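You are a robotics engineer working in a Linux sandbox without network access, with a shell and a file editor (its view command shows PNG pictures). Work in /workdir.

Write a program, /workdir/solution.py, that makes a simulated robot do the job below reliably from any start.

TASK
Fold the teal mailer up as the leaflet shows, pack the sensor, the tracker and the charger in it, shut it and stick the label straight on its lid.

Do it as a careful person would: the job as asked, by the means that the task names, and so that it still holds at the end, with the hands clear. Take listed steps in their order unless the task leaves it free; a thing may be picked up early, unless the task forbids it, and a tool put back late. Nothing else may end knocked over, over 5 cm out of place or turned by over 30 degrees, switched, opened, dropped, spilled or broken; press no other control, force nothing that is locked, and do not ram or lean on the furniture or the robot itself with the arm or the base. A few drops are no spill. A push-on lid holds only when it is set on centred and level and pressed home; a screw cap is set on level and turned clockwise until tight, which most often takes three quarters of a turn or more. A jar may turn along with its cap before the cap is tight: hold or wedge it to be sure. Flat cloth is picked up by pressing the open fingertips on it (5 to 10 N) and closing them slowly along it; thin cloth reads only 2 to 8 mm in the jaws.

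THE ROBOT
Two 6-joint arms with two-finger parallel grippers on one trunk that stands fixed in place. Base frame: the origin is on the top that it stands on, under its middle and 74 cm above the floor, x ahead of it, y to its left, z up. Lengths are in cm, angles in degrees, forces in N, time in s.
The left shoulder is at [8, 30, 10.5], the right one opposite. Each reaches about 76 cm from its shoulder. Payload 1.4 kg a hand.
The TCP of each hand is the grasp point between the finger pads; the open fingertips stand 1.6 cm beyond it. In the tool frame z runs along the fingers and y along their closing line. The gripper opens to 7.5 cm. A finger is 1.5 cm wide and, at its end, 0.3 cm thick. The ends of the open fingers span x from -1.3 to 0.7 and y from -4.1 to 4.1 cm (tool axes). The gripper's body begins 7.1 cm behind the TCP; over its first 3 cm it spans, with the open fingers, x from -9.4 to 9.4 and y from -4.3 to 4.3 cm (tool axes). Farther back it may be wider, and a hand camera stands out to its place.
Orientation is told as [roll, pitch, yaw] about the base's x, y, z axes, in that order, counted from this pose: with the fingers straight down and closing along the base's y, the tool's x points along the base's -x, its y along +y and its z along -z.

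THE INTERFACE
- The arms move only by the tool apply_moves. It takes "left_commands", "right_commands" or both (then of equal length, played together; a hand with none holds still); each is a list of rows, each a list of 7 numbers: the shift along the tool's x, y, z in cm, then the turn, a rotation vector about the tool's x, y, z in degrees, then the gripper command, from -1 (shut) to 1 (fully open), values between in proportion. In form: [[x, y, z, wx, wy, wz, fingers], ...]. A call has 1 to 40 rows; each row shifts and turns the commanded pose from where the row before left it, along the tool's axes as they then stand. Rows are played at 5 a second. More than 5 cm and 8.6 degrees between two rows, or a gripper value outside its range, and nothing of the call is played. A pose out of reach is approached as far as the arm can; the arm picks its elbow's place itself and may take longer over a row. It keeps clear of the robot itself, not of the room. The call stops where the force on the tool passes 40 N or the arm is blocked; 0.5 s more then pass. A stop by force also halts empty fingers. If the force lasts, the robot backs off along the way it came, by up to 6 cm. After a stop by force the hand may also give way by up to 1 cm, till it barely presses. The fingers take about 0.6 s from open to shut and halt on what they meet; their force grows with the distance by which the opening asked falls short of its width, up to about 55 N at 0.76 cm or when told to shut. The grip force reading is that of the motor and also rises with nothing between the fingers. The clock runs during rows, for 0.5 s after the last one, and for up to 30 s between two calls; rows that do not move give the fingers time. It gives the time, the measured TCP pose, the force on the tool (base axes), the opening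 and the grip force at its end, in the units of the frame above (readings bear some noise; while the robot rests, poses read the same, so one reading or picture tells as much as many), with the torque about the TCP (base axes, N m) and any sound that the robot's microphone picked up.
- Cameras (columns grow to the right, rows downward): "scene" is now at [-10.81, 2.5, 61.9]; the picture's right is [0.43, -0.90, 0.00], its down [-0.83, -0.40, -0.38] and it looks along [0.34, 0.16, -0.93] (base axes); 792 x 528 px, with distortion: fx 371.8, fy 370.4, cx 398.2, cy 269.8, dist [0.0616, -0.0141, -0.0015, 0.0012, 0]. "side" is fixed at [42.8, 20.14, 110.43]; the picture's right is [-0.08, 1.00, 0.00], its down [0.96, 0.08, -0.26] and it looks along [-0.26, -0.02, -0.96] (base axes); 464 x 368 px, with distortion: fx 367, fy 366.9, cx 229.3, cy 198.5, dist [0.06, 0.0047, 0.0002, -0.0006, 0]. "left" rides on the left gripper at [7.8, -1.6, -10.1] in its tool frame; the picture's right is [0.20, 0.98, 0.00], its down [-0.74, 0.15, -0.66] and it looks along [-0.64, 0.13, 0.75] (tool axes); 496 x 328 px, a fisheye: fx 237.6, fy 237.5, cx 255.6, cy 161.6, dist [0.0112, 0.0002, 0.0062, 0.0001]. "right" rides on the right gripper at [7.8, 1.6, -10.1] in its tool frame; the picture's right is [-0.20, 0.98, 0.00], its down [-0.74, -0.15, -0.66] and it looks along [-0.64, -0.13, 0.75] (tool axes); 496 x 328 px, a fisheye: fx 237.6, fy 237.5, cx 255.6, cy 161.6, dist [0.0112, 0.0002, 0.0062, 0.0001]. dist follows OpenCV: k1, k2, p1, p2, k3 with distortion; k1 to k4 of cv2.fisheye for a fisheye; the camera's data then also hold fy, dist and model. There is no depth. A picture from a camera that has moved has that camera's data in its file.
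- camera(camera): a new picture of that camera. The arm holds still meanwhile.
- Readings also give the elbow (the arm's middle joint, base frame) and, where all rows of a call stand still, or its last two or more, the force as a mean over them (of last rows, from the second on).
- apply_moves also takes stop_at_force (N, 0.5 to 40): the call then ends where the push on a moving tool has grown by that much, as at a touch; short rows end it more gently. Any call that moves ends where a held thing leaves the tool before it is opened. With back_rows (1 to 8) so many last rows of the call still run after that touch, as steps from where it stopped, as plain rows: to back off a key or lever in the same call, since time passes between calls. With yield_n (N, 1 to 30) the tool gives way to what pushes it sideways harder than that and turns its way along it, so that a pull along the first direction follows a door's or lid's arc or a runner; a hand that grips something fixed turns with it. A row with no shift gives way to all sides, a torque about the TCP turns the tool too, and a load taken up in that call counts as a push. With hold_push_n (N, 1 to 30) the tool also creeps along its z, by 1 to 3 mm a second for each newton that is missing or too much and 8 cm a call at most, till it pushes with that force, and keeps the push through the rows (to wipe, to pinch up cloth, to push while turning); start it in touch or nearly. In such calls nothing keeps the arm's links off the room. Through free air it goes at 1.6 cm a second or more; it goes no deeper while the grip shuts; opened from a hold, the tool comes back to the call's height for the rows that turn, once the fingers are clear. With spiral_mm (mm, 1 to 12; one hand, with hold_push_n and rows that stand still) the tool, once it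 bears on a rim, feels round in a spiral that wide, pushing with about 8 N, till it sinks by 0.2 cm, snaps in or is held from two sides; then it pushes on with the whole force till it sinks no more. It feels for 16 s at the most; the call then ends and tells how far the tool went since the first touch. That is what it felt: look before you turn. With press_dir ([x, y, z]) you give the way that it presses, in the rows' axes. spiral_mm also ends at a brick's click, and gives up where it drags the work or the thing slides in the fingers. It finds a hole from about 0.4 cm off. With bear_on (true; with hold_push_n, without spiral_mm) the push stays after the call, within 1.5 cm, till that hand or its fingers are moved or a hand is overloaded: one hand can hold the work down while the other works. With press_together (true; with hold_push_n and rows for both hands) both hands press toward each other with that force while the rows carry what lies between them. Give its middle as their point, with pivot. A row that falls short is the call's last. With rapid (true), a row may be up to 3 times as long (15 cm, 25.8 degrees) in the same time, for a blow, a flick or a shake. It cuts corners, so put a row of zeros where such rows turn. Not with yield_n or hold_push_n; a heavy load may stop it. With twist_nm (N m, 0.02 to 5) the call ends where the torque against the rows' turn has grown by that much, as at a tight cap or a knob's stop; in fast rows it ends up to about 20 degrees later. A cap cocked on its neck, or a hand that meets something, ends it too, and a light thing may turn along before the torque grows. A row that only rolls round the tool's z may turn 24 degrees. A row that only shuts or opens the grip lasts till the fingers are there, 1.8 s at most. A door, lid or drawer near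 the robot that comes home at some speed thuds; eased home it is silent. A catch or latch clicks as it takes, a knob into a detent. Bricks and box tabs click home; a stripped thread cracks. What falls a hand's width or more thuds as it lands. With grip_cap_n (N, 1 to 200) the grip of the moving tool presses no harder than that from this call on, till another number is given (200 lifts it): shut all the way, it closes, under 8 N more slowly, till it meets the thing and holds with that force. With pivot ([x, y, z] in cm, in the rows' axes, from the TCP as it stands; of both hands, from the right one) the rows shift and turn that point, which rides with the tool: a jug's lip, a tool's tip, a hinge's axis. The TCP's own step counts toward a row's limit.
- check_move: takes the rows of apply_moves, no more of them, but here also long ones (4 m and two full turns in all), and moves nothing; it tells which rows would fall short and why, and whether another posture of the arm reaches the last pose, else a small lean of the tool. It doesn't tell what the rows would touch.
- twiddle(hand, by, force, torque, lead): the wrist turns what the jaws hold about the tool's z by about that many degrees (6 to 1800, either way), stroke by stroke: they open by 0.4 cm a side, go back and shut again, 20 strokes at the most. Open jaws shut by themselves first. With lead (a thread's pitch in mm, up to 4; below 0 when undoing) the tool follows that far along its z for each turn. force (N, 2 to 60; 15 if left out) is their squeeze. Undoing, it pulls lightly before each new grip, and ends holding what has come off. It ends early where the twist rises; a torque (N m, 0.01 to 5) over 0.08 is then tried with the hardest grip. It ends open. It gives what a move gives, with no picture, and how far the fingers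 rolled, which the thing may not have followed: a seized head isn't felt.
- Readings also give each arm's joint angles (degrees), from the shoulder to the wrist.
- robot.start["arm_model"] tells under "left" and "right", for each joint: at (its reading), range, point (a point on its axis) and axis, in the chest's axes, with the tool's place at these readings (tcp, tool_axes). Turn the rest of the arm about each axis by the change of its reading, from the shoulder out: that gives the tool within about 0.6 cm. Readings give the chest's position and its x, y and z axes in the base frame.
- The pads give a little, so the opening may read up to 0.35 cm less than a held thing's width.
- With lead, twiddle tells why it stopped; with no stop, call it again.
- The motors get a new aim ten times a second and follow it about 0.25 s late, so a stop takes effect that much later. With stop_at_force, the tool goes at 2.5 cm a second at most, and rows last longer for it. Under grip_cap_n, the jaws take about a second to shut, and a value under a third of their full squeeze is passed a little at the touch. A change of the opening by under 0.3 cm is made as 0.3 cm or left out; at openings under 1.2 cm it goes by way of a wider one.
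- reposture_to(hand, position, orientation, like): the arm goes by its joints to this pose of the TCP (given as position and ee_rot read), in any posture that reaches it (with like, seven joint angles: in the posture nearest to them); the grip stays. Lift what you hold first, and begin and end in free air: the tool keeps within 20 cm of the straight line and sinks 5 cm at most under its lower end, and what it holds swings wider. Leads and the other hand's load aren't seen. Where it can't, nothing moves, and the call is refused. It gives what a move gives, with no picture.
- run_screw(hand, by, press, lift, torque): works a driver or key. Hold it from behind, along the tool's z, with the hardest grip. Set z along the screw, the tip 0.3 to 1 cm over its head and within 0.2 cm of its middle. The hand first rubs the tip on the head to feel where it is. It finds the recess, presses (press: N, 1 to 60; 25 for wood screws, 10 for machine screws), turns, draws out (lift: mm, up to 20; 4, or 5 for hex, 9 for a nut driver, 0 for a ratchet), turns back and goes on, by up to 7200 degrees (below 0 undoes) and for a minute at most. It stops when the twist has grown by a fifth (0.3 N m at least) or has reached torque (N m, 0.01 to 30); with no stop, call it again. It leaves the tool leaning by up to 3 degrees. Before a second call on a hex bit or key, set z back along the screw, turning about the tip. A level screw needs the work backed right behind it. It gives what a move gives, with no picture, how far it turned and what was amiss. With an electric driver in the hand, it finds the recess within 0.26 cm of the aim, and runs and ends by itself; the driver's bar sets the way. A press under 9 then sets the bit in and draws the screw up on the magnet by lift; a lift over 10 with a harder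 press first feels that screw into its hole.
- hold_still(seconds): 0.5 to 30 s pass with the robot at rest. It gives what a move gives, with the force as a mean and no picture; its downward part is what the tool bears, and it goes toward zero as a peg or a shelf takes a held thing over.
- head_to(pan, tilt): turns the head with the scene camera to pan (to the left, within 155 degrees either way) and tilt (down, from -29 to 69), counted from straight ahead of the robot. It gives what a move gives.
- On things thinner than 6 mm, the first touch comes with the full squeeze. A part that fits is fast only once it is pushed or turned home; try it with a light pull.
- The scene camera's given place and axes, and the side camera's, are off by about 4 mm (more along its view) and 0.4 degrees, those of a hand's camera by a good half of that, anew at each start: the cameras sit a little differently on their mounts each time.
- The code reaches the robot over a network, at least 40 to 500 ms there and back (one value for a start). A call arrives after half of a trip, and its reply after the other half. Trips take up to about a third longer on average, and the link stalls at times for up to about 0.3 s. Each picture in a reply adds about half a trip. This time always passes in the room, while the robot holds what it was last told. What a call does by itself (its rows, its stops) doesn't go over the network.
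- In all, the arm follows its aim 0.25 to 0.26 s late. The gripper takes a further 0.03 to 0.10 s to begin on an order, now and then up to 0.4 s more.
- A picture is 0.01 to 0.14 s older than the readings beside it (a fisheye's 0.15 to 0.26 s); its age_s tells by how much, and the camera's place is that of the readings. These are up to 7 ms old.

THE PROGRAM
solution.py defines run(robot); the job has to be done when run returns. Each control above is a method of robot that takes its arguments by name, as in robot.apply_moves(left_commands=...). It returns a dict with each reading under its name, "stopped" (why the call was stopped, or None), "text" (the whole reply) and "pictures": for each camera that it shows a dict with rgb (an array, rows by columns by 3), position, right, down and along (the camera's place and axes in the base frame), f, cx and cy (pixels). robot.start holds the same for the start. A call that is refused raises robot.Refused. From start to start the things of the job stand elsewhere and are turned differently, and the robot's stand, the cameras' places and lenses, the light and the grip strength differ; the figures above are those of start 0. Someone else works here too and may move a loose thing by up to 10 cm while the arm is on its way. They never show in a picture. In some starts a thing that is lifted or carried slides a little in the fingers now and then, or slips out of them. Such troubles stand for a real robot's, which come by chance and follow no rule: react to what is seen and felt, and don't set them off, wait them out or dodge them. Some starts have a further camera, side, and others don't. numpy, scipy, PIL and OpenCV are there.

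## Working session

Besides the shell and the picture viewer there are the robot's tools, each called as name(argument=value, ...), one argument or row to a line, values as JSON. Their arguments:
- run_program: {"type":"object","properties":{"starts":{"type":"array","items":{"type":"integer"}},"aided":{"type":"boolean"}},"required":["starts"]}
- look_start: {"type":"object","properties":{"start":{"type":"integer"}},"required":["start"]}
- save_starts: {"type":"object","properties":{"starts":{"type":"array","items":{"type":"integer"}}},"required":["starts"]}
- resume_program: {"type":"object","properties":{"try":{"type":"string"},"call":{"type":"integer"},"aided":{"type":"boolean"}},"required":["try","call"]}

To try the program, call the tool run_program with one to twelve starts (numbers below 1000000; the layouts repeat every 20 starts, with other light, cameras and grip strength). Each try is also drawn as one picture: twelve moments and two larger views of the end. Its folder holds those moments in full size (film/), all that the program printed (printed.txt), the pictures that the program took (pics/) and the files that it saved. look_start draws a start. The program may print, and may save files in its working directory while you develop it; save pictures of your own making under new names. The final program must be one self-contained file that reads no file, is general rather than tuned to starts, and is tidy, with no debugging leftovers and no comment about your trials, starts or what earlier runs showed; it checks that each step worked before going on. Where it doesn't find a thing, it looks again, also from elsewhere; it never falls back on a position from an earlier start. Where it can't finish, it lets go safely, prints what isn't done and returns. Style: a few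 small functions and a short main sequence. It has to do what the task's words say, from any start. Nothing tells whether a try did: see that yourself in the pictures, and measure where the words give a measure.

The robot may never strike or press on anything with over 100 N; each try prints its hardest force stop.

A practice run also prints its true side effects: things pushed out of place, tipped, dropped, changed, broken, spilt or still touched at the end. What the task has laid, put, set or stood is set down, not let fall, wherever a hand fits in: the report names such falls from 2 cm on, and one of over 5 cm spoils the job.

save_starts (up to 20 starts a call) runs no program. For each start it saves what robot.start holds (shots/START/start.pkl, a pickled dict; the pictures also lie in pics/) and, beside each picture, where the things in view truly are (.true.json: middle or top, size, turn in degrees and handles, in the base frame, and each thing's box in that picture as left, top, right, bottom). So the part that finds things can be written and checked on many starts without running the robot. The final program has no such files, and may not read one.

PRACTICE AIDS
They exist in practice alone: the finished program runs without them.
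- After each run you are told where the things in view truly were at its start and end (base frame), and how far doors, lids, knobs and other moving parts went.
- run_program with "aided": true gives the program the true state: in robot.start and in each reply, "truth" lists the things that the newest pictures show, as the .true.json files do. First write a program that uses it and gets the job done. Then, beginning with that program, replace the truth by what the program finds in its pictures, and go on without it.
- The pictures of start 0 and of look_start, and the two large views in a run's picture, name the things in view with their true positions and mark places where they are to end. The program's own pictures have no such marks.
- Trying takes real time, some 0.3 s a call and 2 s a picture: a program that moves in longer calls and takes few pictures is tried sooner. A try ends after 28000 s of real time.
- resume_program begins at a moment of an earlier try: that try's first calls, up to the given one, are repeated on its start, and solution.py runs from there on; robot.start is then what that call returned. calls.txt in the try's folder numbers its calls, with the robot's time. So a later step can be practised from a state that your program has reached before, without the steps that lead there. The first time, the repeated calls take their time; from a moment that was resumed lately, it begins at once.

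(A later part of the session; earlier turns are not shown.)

```bash
cd /workdir; cat dev/lid.py dev/pack.py dev/exp.py dev/harness.py dev/build.sh dev/pr.sh
```

```text
from fold import *


def on_lid(opened, s, v, d=0.0):
    """A point s from the hinge and d under the lid, which stands open by that angle."""
    return np.array([-5.65, v, 6.45]) + s * way(0, -opened) + d * way(0, 90 - opened)


def pinch(job, arm, grip, gap=4.0, come=6 * Z):
    """Come in to this grip on a sheet of card and close on it."""
    job.travel({arm: grip.but(by=come, gap=gap)}, then={arm: [grip.but(gap=gap)]}, rest=1)
    job.settle([arm], 0.3, 2)
    job.move({arm: grip}, rest=3)


def front_hold(box):
    return box.aim((5.65, -4.5, 4.0), hand(90, 48))


def fold_wing(job, side):
    """Turn a wing nearly flat on the lid and hold it there, so that it springs back to square."""
    box, (worker, holder), opened = job.look().on(side), (job.left, job.right)[::side], job.opened()

    def wing(angle):
        along, out = way(0, -opened), turn(way(0, -opened), -angle) @ Y
        return box.aim(on_lid(opened, 6.0, 8.65) + 3.3 * out, pointing(-along - 0.8 * out, -out))

    pinch(job, holder, front_hold(box))
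    pinch(job, worker, wing(0), 6, -5 * wing(0).R[:, 2]); local(job, box, worker, holder); truth(job)
    for angles in ((20, 40, 60), (80, 100, 120), (138, 152)):
        job.move({worker: [wing(a) for a in angles]}, speed=8); local(job, box, worker); truth(job)
    job.take(job.robot.hold_still(seconds=11)); truth(job)
    job.move({worker: [wing(a) for a in (138, 120, 92)]}, speed=8); truth(job)
    job.move({worker: [wing(92).but(gap=2.5)] * 2 + [wing(92).but(by=box.axes @ (3.5 * way(0, 90 - opened)) - 2.5 * wing(92).R[:, 2], gap=2.5)]}); truth(job)
    job.lift(holder, gap=4, by=6)
    job.aside(worker, holder); truth(job)


def lower_lid(job):
    """Push the lid over from behind until it lies on the walls, and keep a finger on it."""
    box, pusher, holder, opened = job.look(), job.left, job.right, job.opened()

    def behind(angle, s, push=0.0, off=0.5):
        R = pointing(way(25, np.interp(angle, [0, 75, 110], [50, 25, 12])), -Y)
        return box.aim(on_lid(angle, s, 0, -off), R, force=push * way(0, 90 - angle))

    pinch(job, holder, front_hold(box))
    job.travel({pusher: behind(opened, 8, off=9)}, then={pusher: [behind(opened, 8, off=4)]}); truth(job)
    job.move({pusher: [behind(opened, 8), behind(115, 9, 1), behind(95, 10, 2), behind(80, 10, 2)]}, speed=8, rest=25); local(job, box, pusher); truth(job)
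    job.move({holder: [holder.aim.but(gap=2)] * 2 + [holder.aim.but(by=-6 * holder.aim.R[:, 2], gap=2), tuck_aim(box, 0, 0, off=9).but(by=box.axes @ (9, 0, 0))]}); truth(job)
    job.move({pusher: [behind(65, 8.8, 2), behind(45, 7.2, 2)]}, speed=6); local(job, box, pusher); truth(job)
    job.move({pusher: [behind(25, 6, 3), behind(0, 5.5, 4), behind(0, 5.5, 8, 0.2)]}, speed=6); local(job, box, pusher); truth(job)
    return box


def tuck_aim(box, opened, folded, push=0.0, lift=0.0, off=0.45):
    out, face = way(0, folded - opened), way(0, folded - opened - 90)
    R = pointing(way(168, np.interp(folded, [0, 90], [55, 30])), -Z)
    return box.aim(on_lid(opened, 11.05, 0) + 3.8 * out + off * face, R, force=-push * face - lift * out)


def tuck_in(job, box):
    """Bend the tuck over the front wall, lift it across the wall's edge, and press the lid home."""
    holder, worker = job.left, job.right
    job.move({worker: tuck_aim(box, 0, 0, off=3)}); job.settle([worker])
    job.move({worker: [tuck_aim(box, 0, 0, 2), tuck_aim(box, 1, 20, 5), tuck_aim(box, 2, 38, 5)]}, speed=5); local(job, box, worker); truth(job)
    stop = box.aim((-6.3, 0, 5), pointing(way(0, 40), -Z), OPEN)
    job.move({holder: [holder.aim.but(force=(0, 0, 0)), stop.but(by=box.axes @ (2, 0, 5)), stop.but(by=box.axes @ (-1.5, 0, 3)), stop.but(by=box.axes @ (-1, 0, 0)), stop.but(force=box.axes @ (2.5, 0, 0))]}); local(job, box, holder); truth(job)
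    drift = np.zeros(3)
    for knot in [(6, 58, 5, 2), (13, 74, 5.5, 2), (22, 87, 5.5, 2), (31, 97, 5.5, 1), (38, 105, 5.5), (38, 114, 5.5), (30, 110, 5.5, -1), (22, 103, 5, -1)]:
        drift = job.guide(worker, [tuck_aim(box, *knot)], 5, drift); local(job, box, worker); truth(job)
    job.move({worker: [tuck_aim(box, 22, 100), tuck_aim(box, 25, 100, off=3)], holder: [stop, stop.but(by=box.axes @ (-4, 0, 2))]}); truth(job)
    press = box.aim((3.6, 0, 6.7), hand(170, 30))
    job.move({worker: [press.but(by=box.axes @ (4, 0, 6)), press.but(by=6 * Z), press.but(force=-5 * Z), press.but(force=-10 * Z)], holder: holder.aim.but(by=box.axes @ (-6, 0, 4))}, speed=8, rest=10); truth(job)
    job.lift(worker); truth(job)
    job.aside(worker, holder); truth(job)
from steps import *

SIZES = {"sensor": (7.0, 4.5, 1.8), "tracker": (6.2, 4.0, 1.7), "charger": (6.6, 4.4, 1.8)}


def grasps(name, upright):
    """Ways to take a thing in its own frame, the handiest first; upright ones suit the mailer."""
    length, width, _ = SIZES[name]
    ways = [(abs(skew) + abs(tilt - 20) / 3 + abs(roll) + 25 * (across > 0), hand(across + skew + flip, tilt, roll), across)
            for across, skews in ((0, (0, 12, -12)), (90, (0,))) for skew in skews for flip in (0, 180)
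            for tilt in (20, 10, 0, -10, -20, 30) for roll in (0, 10, -10)]
    for cost, R, across in sorted(ways, key=lambda way: way[0]):
        if (cost < 4 or not upright) and (length < 6.8 or not across):
            yield (0, 0, 0.5), R, OPEN if across else width + 2.4


def take(job, arm, name, upright=False):
    """Grasp a thing and lift it a little; tells the hand's axes in the thing's frame, or None."""
    for _ in range(4):
        thing = job.find(name)
        grasp = next((grasp for grasp in grasps(name, upright) if arm.reaches([thing.aim(*grasp), thing.aim(*grasp).but(by=7 * Z)])), None)
        if grasp is None:
            return None
        job.travel({arm: thing.aim(*grasp).but(by=7 * Z)}, rest=2)
        closer = job.find(name, arm)
        if closer and np.hypot(closer.x - thing.x, closer.y - thing.y) < 2:
            aim = closer.aim(*grasp)
            job.move({arm: aim.but(by=2.5 * Z)}, speed=10, rest=1)
            job.settle([arm])
            job.move({arm: [aim, aim, aim.but(gap=0)]}, speed=8, rest=4); show(job, arm, tag=name)
            if arm.gap > 3.3:
                job.lift(arm, by=5)
                if arm.gap > 3.3:
                    return grasp[1]
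            job.lift(arm, gap=OPEN)
        job.aside(arm)
    raise Stuck(f"the {name} could not be picked up")


def set_down(job, arm, aim, opening):
    job.move({arm: aim.but(by=1.5 * Z)}, speed=10, rest=1)
    job.settle([arm])
    job.move({arm: [aim, aim.but(force=-3 * Z)]}, speed=5, rest=1); show(job, arm, tag='down')
    loose = aim.but(gap=arm.gap + opening)
    job.move({arm: [loose] * 3 + [loose.but(by=-3 * aim.R[:, 2]), loose.but(by=5 * Z - 3 * aim.R[:, 2])]})


def park(job, name, spot):
    arm = job.right
    R = take(job, arm, name)
    if R is None:
        raise Stuck(f"the {name} is out of reach")
    down, _ = first_reached(arm, ([aim, aim.but(by=5 * Z)] for by in (0, 180, 15, -15, 165, 195) for aim in [spot.aim((0, 0, 0.5), turn(Z, by) @ R)]))
    job.travel({arm: down.but(by=5 * Z)})
    set_down(job, arm, down, 1.6)


def clear_table(job):
    spots = {"sensor": Frame(job.edge - 12.7, -32, -80), "tracker": Frame(job.edge - 4.2, -35, 0), "charger": Frame(job.edge - 4.2, -28, 0)}
    for name, spot in spots.items():
        park(job, name, spot)
    job.aside(job.right); job.picture('scene'); print({n: (TRUE[n]['centre'], TRUE[n]['yaw']) for n in SIZES})


def pack(job):
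    arm, box = job.right, job.look()
    for name, v in (("sensor", 5.2), ("charger", -5.2), ("tracker", 0)):
        R = take(job, arm, name, upright=True)
        down = box.aim((-0.4, v, 0.8), hand(180, 20, -2.3 * v))
        job.lift(arm, by=4)
        job.travel({arm: down.but(by=9 * Z - 2 * down.R[:, 2] * (1, 1, 0))}, then={arm: [down.but(by=-4 * down.R[:, 2])]})
        set_down(job, arm, down, 0.8)
        job.lift(arm, by=3)
        job.aside(arm); job.look()
        print({n: ((job.box.axes.T @ (TRUE[n]['centre'] - job.box.at((0, 0, 0)))).round(1), TRUE[n]['yaw'], TRUE[n]['tilt']) for n in SIZES if n in TRUE})

NAMES = {'outer': 'outer wall', 'top': 'wall top', 'inner': 'inner wall', 'wing': 'lid wing', 'front': 'front wall', 'back': 'back wall', 'tuck': 'tuck flap'}
def true_name(k): return 'teal mailer ' + (NAMES.get(k, k) if isinstance(k, str) else ('right ' if k[1] > 0 else 'left ') + NAMES.get(k[0], k[0]))
def true_folds(T): return {k: T[true_name(k)]['now'] for k in PANELS if true_name(k) in T}


class Job(Base):
    edge = 34.0
    hold = 4
    def look(s):
        truth(s, cameras=('side', 'scene')); t = TRUE['teal mailer']
        s.only = ('lid', 'tuck') if s.walled else None
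        s.box = Frame(*t['centre'][:2], (t['yaw'] - 90 + 180) % 360 - 180)
        s.folds = true_folds(TRUE); s.obstacles = rim(s.box, s.folds)
        return s.box
    def opened(s): return 90 - TRUE.get('teal mailer lid', {'now': -44})['now']
    def find(s, name, arm=None):
        s.picture(arm.name if arm else 'scene')
        if name not in [t['name'] for t in s.shot['truth']]: print('  not in view', name, arm and arm.name)
        t = TRUE[name]
        return Frame(*t['centre'][:2], t['yaw'] % 180)


def creep(job):
    box, pusher, holder, opened = job.look(), job.left, job.right, job.opened()
    def behind(angle, s, push=0.0, off=0.5):
        R = pointing(way(25, np.interp(angle, [0, 75, 110], [50, 25, 12])), -Y)
        return box.aim(on_lid(angle, s, 0, -off), R, force=push * way(0, 90 - angle))
    pinch(job, holder, front_hold(box))
    job.travel({pusher: behind(opened, 8, off=9)}, then={pusher: [behind(opened, 8, off=4)]}); truth(job)
    for angle, secs in ((105, 0.5), (105, 3), (105, 8), (88, 8)):
        job.move({pusher: [behind(opened, 8), behind(120, 9, 1), behind(angle, 10, 2)]}, speed=10); truth(job, 'held')
        job.take(job.robot.hold_still(seconds=secs))
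        job.move({pusher: [behind(120, 9), behind(opened, 8, off=2)]}, speed=20); truth(job, f'free {angle} {secs}')
    job.take(job.robot.hold_still(seconds=5)); truth(job, 'later')
    job.move({holder: [holder.aim.but(gap=2)] * 2 + [holder.aim.but(by=-6 * holder.aim.R[:, 2], gap=2)]})
    job.aside(holder, pusher)


STEPS = [survey, clear_table, drag, raise_front, turn_round, raise_back, ears(1), ears(-1), side(1), side(-1), wing(-1), wing(1), across, pack, creep]; LAST = 15

import os, pickle, time
np.set_printoptions(precision=2, suppress=True, linewidth=220)
TRUE = {}
import builtins
def print(*a, **k):
    with open('log.txt', 'a') as f: builtins.print(*a, **k, file=f)


USUAL = ('text', 'clock', 'chest position', 'chest axes', 'head pan, tilt', 'pictures', 'truth')


class Counting:
    """Dev only: counts the calls, and keeps the truth and readings beside each picture."""
    def __init__(s, robot, n=0): s.robot, s.n, s.start, s.Refused, s.log, s.last = robot, n, robot.start, robot.Refused, [], robot.start
    def __getattr__(s, name):
        def call(**k):
            s.n += 1
            r = getattr(s.robot, name)(**k)
            if 'truth' in r: TRUE.update({t['name']: t for t in r['truth']})
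            if name == 'camera':
                s.log.append((s.n, k['camera'], r.get('truth'), s.last.get('left_joint angles'), s.last.get('right_joint angles')))
            elif name != 'check_move':
                s.last = r
                odd = [f'{k[:26]}: {str(v)[:70]}' for k, v in r.items() if k not in USUAL and not k.startswith(('left_', 'right_')) and 'allow' not in k and not k.startswith('stopped in') and v]
                if odd: print('     !', s.n, r['clock'], *odd)
            return r
        return call


def show(rig, *arms, tag=''):
    for a in arms:
        p, R = a.pose()
        print(rig.robot.n, rig.reply['clock'], tag, a.name[0], 'aim', a.aim.p.round(1), 'err', (p - a.aim.p).round(1), np.degrees(turn_of(R @ a.aim.R.T)).round(), 'F', a.force.round(), 'w', a.gap)


def local(rig, box, *arms):
    for a in arms:
        at = lambda p: (box.axes.T @ (p - box.at((0, 0, 0)))).round(1)
        p, R = a.pose()
        print(rig.robot.n, rig.reply['clock'], a.name[0], 'aim', at(a.aim.p), 'is', at(p), 'rot', round(np.degrees(np.linalg.norm(turn_of(R @ a.aim.R.T)))), 'F', (box.axes.T @ a.force).round(), 'w', a.gap)


SHORT = {'right': '+', 'left': '-', 'wall top': 'top', 'wall': '', 'flap': '', 'front ear': 'fe', 'back ear': 'be', 'lid wing': 'wing', ' ': ''}
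def truth(rig, tag='', cameras=('side',)):
    seen = {}
    if not getattr(rig, 'has_side', False): cameras = ('scene',)
    for c in cameras:
        if c != 'side' or getattr(rig, 'has_side', False):
            rig.picture(c); seen.update({t['name']: t for t in rig.shot.get('truth', [])})
    out = []
    for n, t in seen.items():
        if n == 'teal mailer': out.insert(0, f"box {t['centre']} {t['yaw'] - 90:.0f} tilt {t['tilt']}")
        elif getattr(rig, 'only', None) and not any(w in n for w in rig.only): continue
        elif n.startswith('teal') and abs(t.get('now', 0)) > 1.5:
            n = n[12:]
            for a, b in SHORT.items(): n = n.replace(a, b)
            out.append(f"{n} {t['now']:.0f}")
    print('  T', rig.robot.n, tag, *sorted(out, key=lambda s: not s.startswith('box')), sep=' ')


def mark(start):
    return (start['clock'], tuple(start['left_joint angles']), tuple(start['right_joint angles']))


def run(robot):
    state = None
    if robot.start['clock'] > 0:
        import glob
        for path in sorted(glob.glob('/workdir/runs/*/ck_*.mark'), reverse=True):
            if open(path).read() == repr(mark(robot.start)):
                state = pickle.load(open(path[:-5] + '.pkl', 'rb')); print('resumed', path); break
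    if state is None:
        robot = Counting(robot); job = Job(robot); done = 0
        job.has_side = 'side' in robot.start['pictures']
    else:
        done, n, fields, arms = state
        robot = Counting(robot, n); job = Job.__new__(Job); job.__dict__.update(thaw(fields, job)); job.robot = robot
        job.left.side, job.right.side = 1, -1; TRUE.update(job.__dict__.pop('TRUE', {}))
    try:
        for k, step in list(enumerate(STEPS))[done:LAST]:
            t0 = time.process_time()
            step(job)
            job.take(robot.hold_still(seconds=0.5))
            pickle.dump((k + 1, robot.n, freeze({'TRUE': TRUE, **{a: b for a, b in job.__dict__.items() if a not in ('robot', 'shot')}}), None), open(f'ck_{k + 1}.pkl', 'wb'))
            open(f'ck_{k + 1}.mark', 'w').write(repr(mark(job.reply)))
            print(f'== {k + 1} {getattr(step, "__name__", "")} call {robot.n} t {job.reply["clock"]} cpu {time.process_time() - t0:.0f}')
    except Stuck as why:
        print('STUCK', why)
    finally:
        pickle.dump(robot.log, open('log.pkl', 'wb'))


def freeze(x):
    if isinstance(x, dict): return {k: freeze(v) for k, v in x.items()}
    if isinstance(x, (list, tuple)): return type(x)(freeze(v) for v in x)
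    if type(x).__name__ in globals() and hasattr(x, '__dict__'): return {'__class__': type(x).__name__, **freeze(x.__dict__)}
    return x


def thaw(x, job):
    if isinstance(x, dict):
        x = {k: thaw(v, job) for k, v in x.items()}
        if '__class__' in x:
            c = globals()[x.pop('__class__')]; o = c.__new__(c); o.__dict__.update(x); return o
        return x
    if isinstance(x, (list, tuple)): return type(x)(thaw(v, job) for v in x)
    return x
#!/bin/bash
cd /workdir/dev; cat core.py see.py fold.py $(ls find.py 2>/dev/null) steps.py lid.py $(ls pack.py 2>/dev/null) harness.py exp.py | grep -v '^from \(core\|see\|fold\|steps\|lid\|find\|pack\) ' > ../solution.py; python3 -c "import sys; sys.path.insert(0,'..'); import solution"
#!/bin/bash
for f in /workdir/runs/$1_start*/log.txt; do echo "## $f"; tail -n ${2:-60} $f | cut -c1-220; done
```

```bash
cd /workdir; cat dev/t24.py dev/t16.py dev/mj.py dev/off.py dev/t14.py dev/t23.py; cat dev/mock.py
```

```text
from off import *
from steps import *
from lid import on_lid
import itertools
BODY=[0,1,2,3,4,7,8,9,10,11,12]
def tuck_grip(box,opened,fold,v,skew,cam,r=3.6):
    out=way(0,fold-opened)
    along=-out*np.cos(np.radians(skew))+Y*np.sin(np.radians(skew))
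    return box.aim(on_lid(opened,11.05,v)+r*out,pointing(along,cam*Y))
def score(arm,box,v,skew,cam,o0,o1,end):
    q=None; m=99; ob=99
    for t in np.linspace(0,1,6):
        opened,fold=o0+(o1-o0)*t,end*t
        a=tuck_grip(box,opened,fold,v,skew,cam)
        q,e=arm.posture(a) if q is None else arm.inverse(a.p,a.R,q,1)
        if e>.1: return None
        d=np.degrees(q); lim=np.degrees(arm.limits)
        m=min(m,(d-lim[:,0]).min(),(lim[:,1]-d).min(),d[4]-10,170-d[4],5*arm.clearance(q))
        if t>.5:
            c,r=arm.balls(q); OB=rim(box,{'front':90,'back':90,'lid':90-opened,'tuck':fold,**{(n,s):90 for n in HALF_PANELS for s in (1,-1)}})
            ob=min(ob,(np.linalg.norm(c[BODY,None]-OB,axis=2)-r[BODY,None]).min())
    return round(m),round(ob,1)
if __name__=='__main__':
 for end in (130,150):
  for yaw in (-45,-70,-90,-110,-135,-160,180):
    res=[]
    for arm,(x,y),skew,cam in itertools.product((L,R),((27,0),(27,-8),(27,8)),(-60,-45,-30,-15,15,30,45,60),(1,-1)):
        s=score(arm,Frame(x,y,yaw),2*np.sign(skew),skew,cam,135,135,end)
        if s and s[0]>2: res.append((min(s[0],10*s[1]+10),s,arm.name[0],y,skew,cam))
    print(end,yaw,[r[1:] for r in sorted(res)[::-1][:4]])
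from mj import *
j=MJ(26,0,-90,angles={'wing':94},most={'wing':157})
try:
    b=lid.lower_lid(j)
    lid.tuck_in(j,b)
except Stuck as e: print(e)
print(len(j.S))
j.film(pick=list(range(0,len(j.S)))[:20],views=((0,10),),centre=(26,0,10),scale=6,size=(300,220))
from mt import *
import steps, lid, builtins
LOCK=('front','back','fear','bear','outer','top','inner')
class MJ(steps.Base):
    edge=34
    def __init__(s,x=27.5,y=-.4,yaw=180,angles=None,most=None,items=(),**k):
        s.M=Mock(x,y,yaw,angles={**{n:90 for n in LOCK},'lid':-45,**(angles or {})},lock=LOCK,most={'lid':90,**(most or {})},**k)
        b=s.M.m.body('floor'); b.mass[0]+=.12
        super().__init__(s.M); s.S=[]
        s.aside(s.left,s.right); s.M.log={}
    def look(s):
        p,B=s.M.pose(); s.box=Frame(p[0],p[1],np.degrees(np.arctan2(B[1,0],B[0,0]))); return s.box
    def opened(s): return 90-s.M.angles()['lid']
    def film(s,pick=None,**k): s.M.film('/workdir/view/m.png',[s.S[i] for i in pick] if pick else s.S,**k)
def truth(job,tag='',**k): job.M.report(tag); job.S.append(job.M.snap())
def show(job,*a): pass
def local(job,box,*arms):
    for a in arms:
        at = lambda p: (box.axes.T @ (p - box.at((0, 0, 0)))).round(1)
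        p, R = a.pose()
        print('       ',a.name[0], 'aim', at(a.aim.p), 'is', at(p), 'rot', round(np.degrees(np.linalg.norm(turn_of(R @ a.aim.R.T)))), 'F', (box.axes.T @ a.force).round(), 'w', a.gap, np.degrees(a.goal).round())
for m in (steps,lid): m.truth,m.show,m.local=truth,show,local
import pickle,sys,json,glob
sys.path.insert(0,'/workdir/dev')
from core import *
from fold import *
np.set_printoptions(precision=2,suppress=True,linewidth=200)
ST=pickle.load(open('/workdir/shots/11/start.pkl','rb'))
L,R=Arm(ST,'left'),Arm(ST,'right')
def ik(arm,aim):
    q,e=arm.posture(aim); return np.degrees(q).round().astype(int),round(e,2)
def things(s):
    T={}
    for f in glob.glob(f'/workdir/shots/{s}/pics/*.true.json'):
        d=json.load(open(f))
        for t in (d if isinstance(d,list) else d.get('things',d.get('truth',[]))): T[t['name']]=t
    return T
from off import *
from lid import on_lid
def margin(arm,aims):
    m=99; q=None
    for a in aims:
        q,e=arm.posture(a) if q is None else arm.inverse(a.p,a.R,q,1)
        if e>.1: return -1
        hull=a.p+HULL@a.R.T
        mast, sh = (np.linalg.norm((hull - post)[:, :2], axis=1).min() for post in (0, arm.points[0]))
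        if hull[:,2].min()<.7 or mast<6 or sh<9: return -2
        d=np.degrees(q); lim=np.degrees(arm.limits)
        m=min(m,(d-lim[:,0]).min(),(lim[:,1]-d).min(),d[4]-10,170-d[4],172-d[2])
    return round(m)
def path(box,opened,h0,h1,d0,d1):
    out=[]
    for angle,radius in ((-25,8),(-25,4.2),(15,4.2),(60,4.2),(110,4.2),(170,4.2)):
        cos, sin = np.cos(np.radians(angle)), np.sin(np.radians(angle))
        lid = opened - np.interp(angle, [-20, 15, 90, 170], [0, 12, 0, opened - 180])
        R = pointing(way(np.interp(angle, [40, 150], [h0, h1]), np.interp(angle, [30, 150], [d0, d1])), Z)
        out.append(box.aim(on_lid(lid, 5.8, 8.65 + radius * cos, radius * sin), R))
    return out
if __name__=='__main__':
  for arm,side in ((L,1),(L,-1)):
    print(arm.name,side)
    for yaw in (range(60,-76,-15) if side>0 else range(-60,-211,-15)):
        row=[]
        for x,y in ((31,8),(31,0),(31,-8),(25,0),(25,-8)):
            b=Frame(x,y,yaw).on(side)
            row.append(max((margin(arm,path(b,137,h0,h1,d0,60)),h0,h1,d0) for h0,h1,d0 in ((-60,-72,25),(-45,-70,35),(-80,-90,22),(-100,-120,10),(-110,-130,5),(-40,-40,40))))
        print(yaw,*row)
from off import *
from steps import *
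def report(arm,aims,other=None):
    q,_=arm.posture(aims[0]); out=[]; 
    for a in aims:
        q,e=arm.inverse(a.p,a.R,q,1.5); c,r=arm.balls(q)
        o=(np.linalg.norm(c[:,None]-other[0],axis=2)-r[:,None]-other[1]).min() if other else 0
        ob=(np.linalg.norm(c[[0,1,2,3,4,7,8,9,10,11,12],None]-OB,axis=2)-r[[0,1,2,3,4,7,8,9,10,11,12],None]).min()
        out.append(f"{np.degrees(q)[3:].round().astype(int).tolist()}e{e:.1f} c{arm.clearance(q):.0f} o{o:.0f} b{ob:.1f}")
    print(*out,sep=' | ')
if __name__=='__main__':
 print(panels(Frame(0,0,0),{'front':90,'back':90,'lid':90,'tuck':90,('wing',1):90,('wing',-1):90,('front ear',-1):90,('back ear',1):90,('outer',-1):90,('top',-1):90,('inner',-1):90})[('inner',-1)])
 for x,y in ((31,0),(33,0),(32,-1.5),(32,1.5)):
  b=Frame(x,y,0); OB=rim(b,{'front':90,'back':90,'lid':-44})
  h=flap_hold(b); qh,e=R.posture(h); print(x,y,np.degrees(qh).round(),e,R.clearance(qh))
  report(L,[ear_grip(b,-1,0,lead=22).but(by=5*Z)]+[ear_grip(b,-1,0,lead=22)]+[ear_grip(b,-1,a) for a in (22,60,90,125,157)]+[ear_grip(b,-1,95).but(by=5*Z)],R.balls(qh))
  report(L,[ear_grip(b,1,-25).but(by=5*Z)]+[ear_grip(b,1,a) for a in (-25,22,60,90,125,157)]+[ear_grip(b,1,95).but(by=5*Z)],R.balls(qh))
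"""My own rough offline stand-in for the robot and the blank (design aid only)."""
import pickle, sys, copy, numpy as np, mujoco, cv2
from scipy.spatial import ConvexHull
from scipy.spatial.transform import Rotation as Rot
sys.path.insert(0,'/workdir/dev')
import core
from core import Arm, spin, turn, turn_of, DOWN, TIP, X, Y, Z
ST=pickle.load(open('/workdir/shots/11/start.pkl','rb')); ST.pop('pictures')
f=lambda v:' '.join(f'{x:.6g}' for x in np.ravel(v))
def rect(u0,u1,v0,v1): return [(u0,v0),(u1,v0),(u1,v1),(u0,v1)]
# name: parent, pivot(u,v), axis, polygon, crease length
PAN={'floor':(None,None,None,rect(-5.65,5.65,-9.82,9.82),0),
 'front':('floor',(5.65,0),(0,-1,0),rect(5.65,11.93,-9.48,9.48),19),
 'back':('floor',(-5.65,0),(0,1,0),rect(-11.95,-5.65,-9.48,9.48),19),
 'lid':('back',(-11.95,0),(0,1,0),rect(-23,-11.95,-8.65,8.65),17.3),
 'tuck':('lid',(-23,0),(0,1,0),[(-23,-8.3),(-23,8.3),(-26.6,8.3),(-28.1,7.6),(-28.65,6.3),(-28.65,-6.3),(-28.1,-7.6),(-26.6,-8.3)],16.6)}
for s,n in((1,'+'),(-1,'-')):
    ax=(s,0,0); m=lambda P,su=1:[(su*u,s*v) for u,v in P]
    ear=[(6.0,9.66),(11.75,9.66),(11.7,12.2),(10.25,14.6),(6.0,14.6)]
    PAN['fear'+n]=('front',(0,9.48*s),ax,m(ear),5.75); PAN['bear'+n]=('back',(0,9.48*s),ax,m(ear,-1),5.75)
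    PAN['outer'+n]=('floor',(0,9.82*s),ax,m(rect(-5.65,5.65,9.82,16.12)),11.3)
    PAN['top'+n]=('outer'+n,(0,16.12*s),ax,m(rect(-5.33,5.33,16.12,16.8)),10.6)
    PAN['inner'+n]=('top'+n,(0,16.8*s),ax,m([(-5.3,16.8),(5.3,16.8),(5.05,22.9),(-5.05,22.9)]),10.6)
    PAN['wing'+n]=('lid',(0,8.65*s),ax,m([(-12.1,8.65),(-12.4,9.6),(-13.1,11.0),(-14.6,12.6),(-16.9,14.1),(-20.4,14.1),(-22.2,8.65)]),10.1)
LONG={'front':'front wall','back':'back wall','lid':'lid','tuck':'tuck'}
class Mock:
    class Refused(Exception): pass
    def __init__(s,x=25.8,y=9.1,yaw=2,angles=None,zero=None,mu=0.5,mut=0.5,k=0.2,items=(),edge=34,seed=0,lock=(),most=None):
        s.k=k; s.rng=np.random.default_rng(seed); s.arms={n:Arm(ST,n) for n in('left','right')}; s.faces={}; assets=[]; s.zero=zero or {n:np.zeros(6) for n in s.arms}
        def mesh(name,P,rgb,extra=''):
            P=np.asarray(P,float)/100; assets.append(f'<mesh name="{name}" vertex="{f(P)}"/>'); s.faces[name]=(P,rgb)
            return f'<geom name="{name}" type="mesh" mesh="{name}" {extra}/>'
        box=lambda lo,hi:np.array([[a,b,c] for a in(lo[0],hi[0]) for b in(lo[1],hi[1]) for c in(lo[2],hi[2])],float)
        def tube(a,b,r,n=8):
            a,b=np.array(a,float),np.array(b,float); d=core.unit(b-a); e=core.unit(np.cross(d,[.3,.5,.8])); g=np.cross(d,e)
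            return np.array([p+r*(np.cos(t)*e+np.sin(t)*g) for p in(a,b) for t in np.arange(n)*2*np.pi/n])
        xml='';act='';eq=''
        for i,(n,a) in enumerate(s.arms.items()):
            P=a.points; T=a.tool; tcp=a.tip-T@TIP; W=lambda Q:np.asarray(Q,float)@T.T+tcp
            c=f'contype="{2<<i}" conaffinity="{1|(4>>i)}" friction="0.6" mass="0.25"'; D=(70,70,75)
            ax=a.axes[1]
            G=[mesh(n+'_sh',tube(P[0]*[1,1,0]+[1,0,5],P[0]*[1,1,0]+[1,0,14],4.5),D,c),
               mesh(n+'_up',tube(P[1],P[2],3.6),(225,225,225),c),
               mesh(n+'_fore',tube(P[2]+[2,0,3],P[3]+[-2,0,1],3.6),(225,225,225),c)+mesh(n+'_elb',tube(P[2]-4.5*ax,P[2]+4.5*ax,4.5),D,c),
               mesh(n+'_w1',np.r_[tube(P[3]-3.3*ax,P[3]+3.3*ax,3.1)],D,c)+mesh(n+'_w2',tube(P[4]+T@[0,0,-.0]+T@[0,0,0],P[4]+T@[-4.5,0,0],3.1),D,c),
               mesh(n+'_w3',W(tube([-4.4,0,-19],[-4.4,0,-13],3.0)),D,c),
               mesh(n+'_rail',W(box((-9.4,-4.3,-7.6),(0.8,4.3,-5.6))),D,c)+mesh(n+'_mot',W(tube([-4.4,0,-13],[-4.4,0,-7.6],3.3)),D,c)
               +mesh(n+'_cam',W(box((6.5,-1.3,-12.5),(9.4,1.3,-9.7))+[0,-1.6 if i==0 else 1.6,0]),(40,40,40),c.replace('0.25','0.02'))+mesh(n+'_stalk',W(tube([-1,0,-10],[7,-1.6 if i==0 else 1.6,-11],.6)),(40,40,40),c.replace('0.25','0.01'))]
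            for sg in(1,-1):
                F=[(x,sg*y,z) for xs,t,z in(((.5,-.8),.3,1.6),((.7,-1.5),.55,.5),((.9,-9),2.3,-5.5)) for x in xs for y in(0,t)]
                G[5]+=f'<body gravcomp="1"><joint name="{n}f{sg}" type="slide" axis="{f(T[:,1]*sg)}" range="0 .0375" damping="30" armature=".3"/>'+mesh(f'{n}_finger{sg}',W(F),(55,55,55),c.replace('0.6','0.9').replace('0.25','0.03')+' condim="4"')+'</body>'
            eq+=f'<joint joint1="{n}f1" joint2="{n}f-1" solref="0.004 1"/>'
            for j in range(6):
                xml+=f'<body name="{n}{j}" gravcomp="1"><joint name="{n}j{j}" pos="{f(P[j]/100)}" axis="{f(a.axes[j])}" damping="{core.STIFFNESS[j]*.09}" armature=".02" frictionloss="{core.STIFFNESS[j]*core.FRICTION[j]}" solimpfriction="0.999 0.9999 .001" solreffriction="0.004 1"/>'+G[j]
                act+=f'<position name="{n}j{j}" joint="{n}j{j}" kp="{core.STIFFNESS[j]}"/>'
            xml+='</body>'*6
            act+=f'<position name="{n}f" joint="{n}f1" kp="28000" forcerange="-110 110"/>'
        def panel(n):
            par,piv,ax,poly,ln=PAN[n]
            j='<freejoint name="box"/>' if par is None else f'<joint name="{n}" pos="{f(np.array([*piv,0])/100)}" axis="{f(ax)}" stiffness="{k*ln/19}" damping="{.004*ln/19}" armature="2e-5" frictionloss="{.003*ln/19}"/>'
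            g=mesh(n,[(u,v,z) for u,v in poly for z in(-.15,.15)],(60,160,150) if n[:4] not in('fear','bear') else (70,170,110),f'density="150" contype="1" conaffinity="1" friction="{mu}"')
            return f'<body name="{n}">{j}{g}'+''.join(panel(c) for c in PAN if PAN[c][0]==n)+'</body>'
        xml+=panel('floor')
        for i,(px,py,pa) in enumerate(items):
            xml+=f'<body name="item{i}" pos="{px/100} {py/100} .009" euler="0 0 {np.radians(pa)}"><freejoint/>'+mesh(f'item{i}',box((-3.4,-2.2,-.9),(3.4,2.2,.9)),(230,130,40),'mass=".04" friction=".5"')+'</body>'
        s.faces['table']=(box((-20,-45,-3),(edge,70,0))/100,(190,190,185))
        xml+=f'<geom name="table" type="box" size="{(edge+20)/200} .575 .015" pos="{(edge-20)/200} .125 -.015" friction="{mut}"/>'+mesh('pole',box((-3,-3,1.5),(3,3,40)),(60,60,90),'contype="1" conaffinity="1"')
        s.m=mujoco.MjModel.from_xml_string(f'<mujoco><compiler angle="radian"/><option timestep="0.002" integrator="implicitfast" cone="elliptic" impratio="10"><flag multiccd="enable"/></option><default><geom solref="0.004 1" solimp="0.99 0.999 0.0005"/></default><asset>{"".join(assets)}</asset><worldbody>{xml}</worldbody><actuator>{act}</actuator><equality>{eq}</equality></mujoco>')
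        s.d=d=mujoco.MjData(s.m); m=s.m
        s.H=[n for n in PAN if n!='floor']; s.hq=np.array([m.joint(n).qposadr[0] for n in s.H]); s.dwell=np.zeros(len(s.H))
        d.joint('box').qpos=[x/100,y/100,.0015,np.cos(np.radians(yaw/2)),0,0,np.sin(np.radians(yaw/2))]
        for n,a in (angles or {}).items():
            for h in s.H:
                if h==n or h[:-1]==n: d.joint(h).qpos=m.qpos_spring[m.joint(h).qposadr[0]]=np.radians(a)
        s.hj=np.array([m.joint(n).id for n in s.H]); s.lock=np.array([h in lock or h[:-1] in lock for h in s.H]); s.tau=np.array([.25*PAN[h][4]/19 for h in s.H])
        s.most=np.array([np.radians((most or {}).get(h,(most or {}).get(h[:-1],0))) for h in s.H]); s.most=np.maximum(s.most,np.abs(d.qpos[s.hq])/.515)
        s.jq={n:np.array([m.joint(f'{n}j{j}').qposadr[0] for j in range(6)]) for n in s.arms}
        s.ja={n:np.array([m.actuator(f'{n}j{j}').id for j in range(6)]) for n in s.arms}
        s.cmd={}; s.qc={}; s.grip={}
        for n,a in s.arms.items():
            d.qpos[s.jq[n]]=d.ctrl[s.ja[n]]=s.zero[n]; s.qc[n]=a.home.copy(); s.cmd[n]=a.forward(a.home)[:2]; s.grip[n]=1
            d.joint(n+'f1').qpos=d.joint(n+'f-1').qpos=d.actuator(n+'f').ctrl=.0375
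        s.load={n:np.zeros(6) for n in s.arms}; s.latched={}; s.log={}; s.frames=[]; s.every=None; s.short=0; s.calls=0; s.lo=np.zeros(len(s.H)); s.hi=s.lo.copy(); s.stops=0
        s.step(.2,{}); s.start={**s.reply(None),'arm_model':ST['arm_model'],'head pan, tilt':[0,69]}
    def angles(s): return dict(zip(s.H,np.degrees(s.d.qpos[s.hq])))
    def pose(s):
        q=s.d.joint('box').qpos; R=Rot.from_quat(q[[4,5,6,3]]); return q[:3]*100,R.as_matrix()
    def step(s,T,goals):
        d,m=s.d,s.m; n=int(round(T/.02)); st={a:d.ctrl[s.ja[a]].copy() for a in goals}
        for i in range(n):
            for a,q in goals.items(): d.ctrl[s.ja[a]]=st[a]+(q-s.arms[a].home+s.zero[a]-st[a])*(i+1)/n
            for a in s.arms:
                c=d.actuator(a+'f'); want=(s.grip[a]+1)/2*.0375-(.004 if s.grip[a]<-.99 else 0); now=d.joint(a+'f1').qpos[0]
                c.ctrl=np.clip(np.clip(want,c.ctrl[0]-.00125,c.ctrl[0]+.00125),now-.004,now+.004)
            mujoco.mj_step(m,d,10)
            for a in s.arms: s.load[a]+=.25*(d.qfrc_constraint[s.jq[a]]-s.load[a])
            th=d.qpos[s.hq]; r=m.qpos_spring[s.hq]; s.lo=np.minimum(s.lo,th); s.hi=np.maximum(s.hi,th)
            s.most=np.maximum(s.most,np.abs(th)); back=np.maximum(np.radians(13),.485*s.most)
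            r=r+np.sign(th-r)*np.maximum(np.abs(th-r)-back,0)*.3
            r=r+np.sign(th-r)*np.maximum(np.abs(th-r)-.82*back,0)*.02/5
            m.qpos_spring[s.hq]=np.where(s.lock,m.qpos_spring[s.hq],r); m.jnt_stiffness[s.hj]=np.where(s.lock,6,s.tau/back)
            F=np.zeros(6)
            for ci in range(d.ncon):
                c=d.contact[ci]; a,b=sorted((m.geom(c.geom1).name,m.geom(c.geom2).name),key=lambda n:'_' not in n)
                if '_' in a or 'pole' in (a,b):
                    mujoco.mj_contactForce(m,d,ci,F); k=(a.replace('finger-1','finger').replace('finger1','finger').replace('left_','L.').replace('right_','R.'),b.replace('left_','L.').replace('right_','R.'))
                    if F[0]>.05: s.log[k]=max(s.log.get(k,0),F[0])
            if s.every and d.time>=s.every*len(s.frames): s.frames.append(s.snap())
    def force(s,n):
        a=s.arms[n]; q=s.d.qpos[s.jq[n]]; J=a.forward(q+a.home)[2]*np.array([[.01]]*3+[[1/15]]*3)
        return np.linalg.lstsq(J.T,s.load[n],rcond=1e-3)[0][:3]
    def reply(s,stop):
        r={'stopped':stop,'clock':round(s.d.time,1),'text':''}
        for n,a in s.arms.items():
            q=s.d.qpos[s.jq[n]]+a.home-s.zero[n]; p,R,_=a.forward(q)
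            r[n+'_position']=p-R@TIP; r[n+'_ee_rot']=Rot.from_matrix(R@DOWN).as_euler('xyz',degrees=True); r[n+'_joint angles']=np.degrees(np.insert(q,2,0))
            r[n+'_gripper_width']=round(float(s.d.joint(n+'f1').qpos[0]*200),2); r[n+'_ft_force']=s.force(n).round(1)
        return r
    def apply_moves(s,left_commands=None,right_commands=None,stop_at_force=None,**kw):
        rows={n:r for n,r in(('left',left_commands),('right',right_commands)) if r}; stop=None; s.calls+=1; f0={n:s.force(n) for n in rows}
        for r in rows.values():
            r=np.array(r); assert len(r)<=40 and np.linalg.norm(r[:,:3],axis=1).max()<=5 and np.linalg.norm(r[:,3:6],axis=1).max()<=8.6
        for i in range(len(next(iter(rows.values())))):
            goals={}
            for n,r in rows.items():
                a=s.arms[n]; p,R=s.cmd[n]; R2=R@spin(np.radians(r[i][3:6])); s.cmd[n]=(p-R@TIP+R@r[i][:3]+R2@TIP,R2); s.grip[n]=r[i][6]
                s.qc[n],e=a.inverse(*s.cmd[n],s.qc[n]); goals[n]=s.qc[n]
            s.step(.2,goals)
            if any(np.linalg.norm(s.force(n))>40 or (stop_at_force and np.linalg.norm(s.force(n)-f0[n])>stop_at_force) for n in rows):
                stop='force'; s.stops+=1; print('      STOP',i,[s.force(n).round() for n in rows])
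                for n,a in s.arms.items():
                    s.qc[n]=s.d.qpos[s.jq[n]]+a.home-s.zero[n]; s.cmd[n]=a.forward(s.qc[n])[:2]
                s.step(.04,s.qc); break
        s.step(.6,{}); return s.reply(stop)
    def hold_still(s,seconds): s.step(seconds,{}); return s.reply(None)
    def head_to(s,**k): return s.reply(None)
    def camera(s,camera): s.step(.3,{}); return {'pictures':{camera:None}}
    def snap(s): return s.d.time,s.d.xpos.copy(),s.d.xmat.copy()
    def report(s,tag=''):
        p,R=s.pose(); e=Rot.from_matrix(R).as_euler('xyz',degrees=True)
        print(f'{s.d.time:5.1f} {tag} box {p[0]:.1f} {p[1]:.1f} {p[2]:.1f} rpy {e[0]:.0f} {e[1]:.0f} {e[2]:.0f} |',*[f'{n} {a:.0f}' for (n,a),l in zip(s.angles().items(),s.lock) if abs(a)>2 and not l],'|',*[f'{a}/{b}:{v:.0f}' for (a,b),v in s.log.items()]); s.log={}
    def draw(s,snap,az,el,centre=(27,10,6),scale=8,size=(420,340)):
        t,xpos,xmat=snap; m=s.m; img=np.full((size[1],size[0],3),255,np.uint8); zb=np.full(size[::-1],-1e9,np.float32)
        e=np.array([np.cos(np.radians(el))*np.cos(np.radians(az)),np.cos(np.radians(el))*np.sin(np.radians(az)),np.sin(np.radians(el))]); r=core.unit(np.cross(Z,e)); dn=np.cross(r,e)
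        if not hasattr(s,'tri'):
            s.tri={}
            for n,(P,rgb) in s.faces.items():
                h=ConvexHull(P); eqs=np.unique(h.equations.round(5),axis=0); s.tri[n]=[(np.nonzero(np.abs(P@q[:3]+q[3])<2e-5)[0],q[:3]) for q in eqs]
        for n,(P,rgb) in s.faces.items():
            if n.endswith(('_up','_fore','_elb')) and el>60: continue
            b=m.geom(n).bodyid[0]; Rm=xmat[b].reshape(3,3); Q=(P@Rm.T+xpos[b])*100-centre
            uv=np.c_[Q@r,Q@dn]*scale+np.array(size)/2; dep=Q@e
            for idx,nr in s.tri[n]:
                nr=Rm@nr
                if nr@e<=1e-3 or len(idx)<3: continue
                poly=cv2.convexHull(uv[idx].round().astype(np.int32)); x,y,w,h=cv2.boundingRect(poly); x0,y0,x1,y1=max(x,0),max(y,0),min(x+w,size[0]),min(y+h,size[1])
                if x1<=x0 or y1<=y0: continue
                mk=np.zeros((y1-y0,x1-x0),np.uint8); cv2.fillConvexPoly(mk,poly-[x0,y0],1)
                if n in PAN: cv2.polylines(mk,[poly-[x0,y0]],True,2)
                yy,xx=np.mgrid[y0:y1,x0:x1]; z=np.clip(dep[idx[0]]-((xx-uv[idx[0],0])*(nr@r)+(yy-uv[idx[0],1])*(nr@dn))/scale/(nr@e),dep[idx].min(),dep[idx].max())
                ok=(mk>0)&(z>zb[y0:y1,x0:x1]); zb[y0:y1,x0:x1][ok]=z[ok]; col=np.clip(np.array(rgb[::-1])*(.75+.45*nr@core.unit([.3,.5,.8])),0,255)
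                img[y0:y1,x0:x1][ok]=col; img[y0:y1,x0:x1][ok&(mk==2)]=col*.5
        cv2.putText(img,f'{t:.1f}s az{az}',(4,14),0,.45,(0,0,200),1); return img
    def film(s,path,snaps,views=((0,25),(90,10)),cols=4,**k):
        ims=[s.draw(x,*v,**k) for x in snaps for v in views]
        while len(ims)%cols: ims.append(ims[0]*0)
        cv2.imwrite(path,np.vstack([np.hstack(ims[i:i+cols]) for i in range(0,len(ims),cols)]))
```

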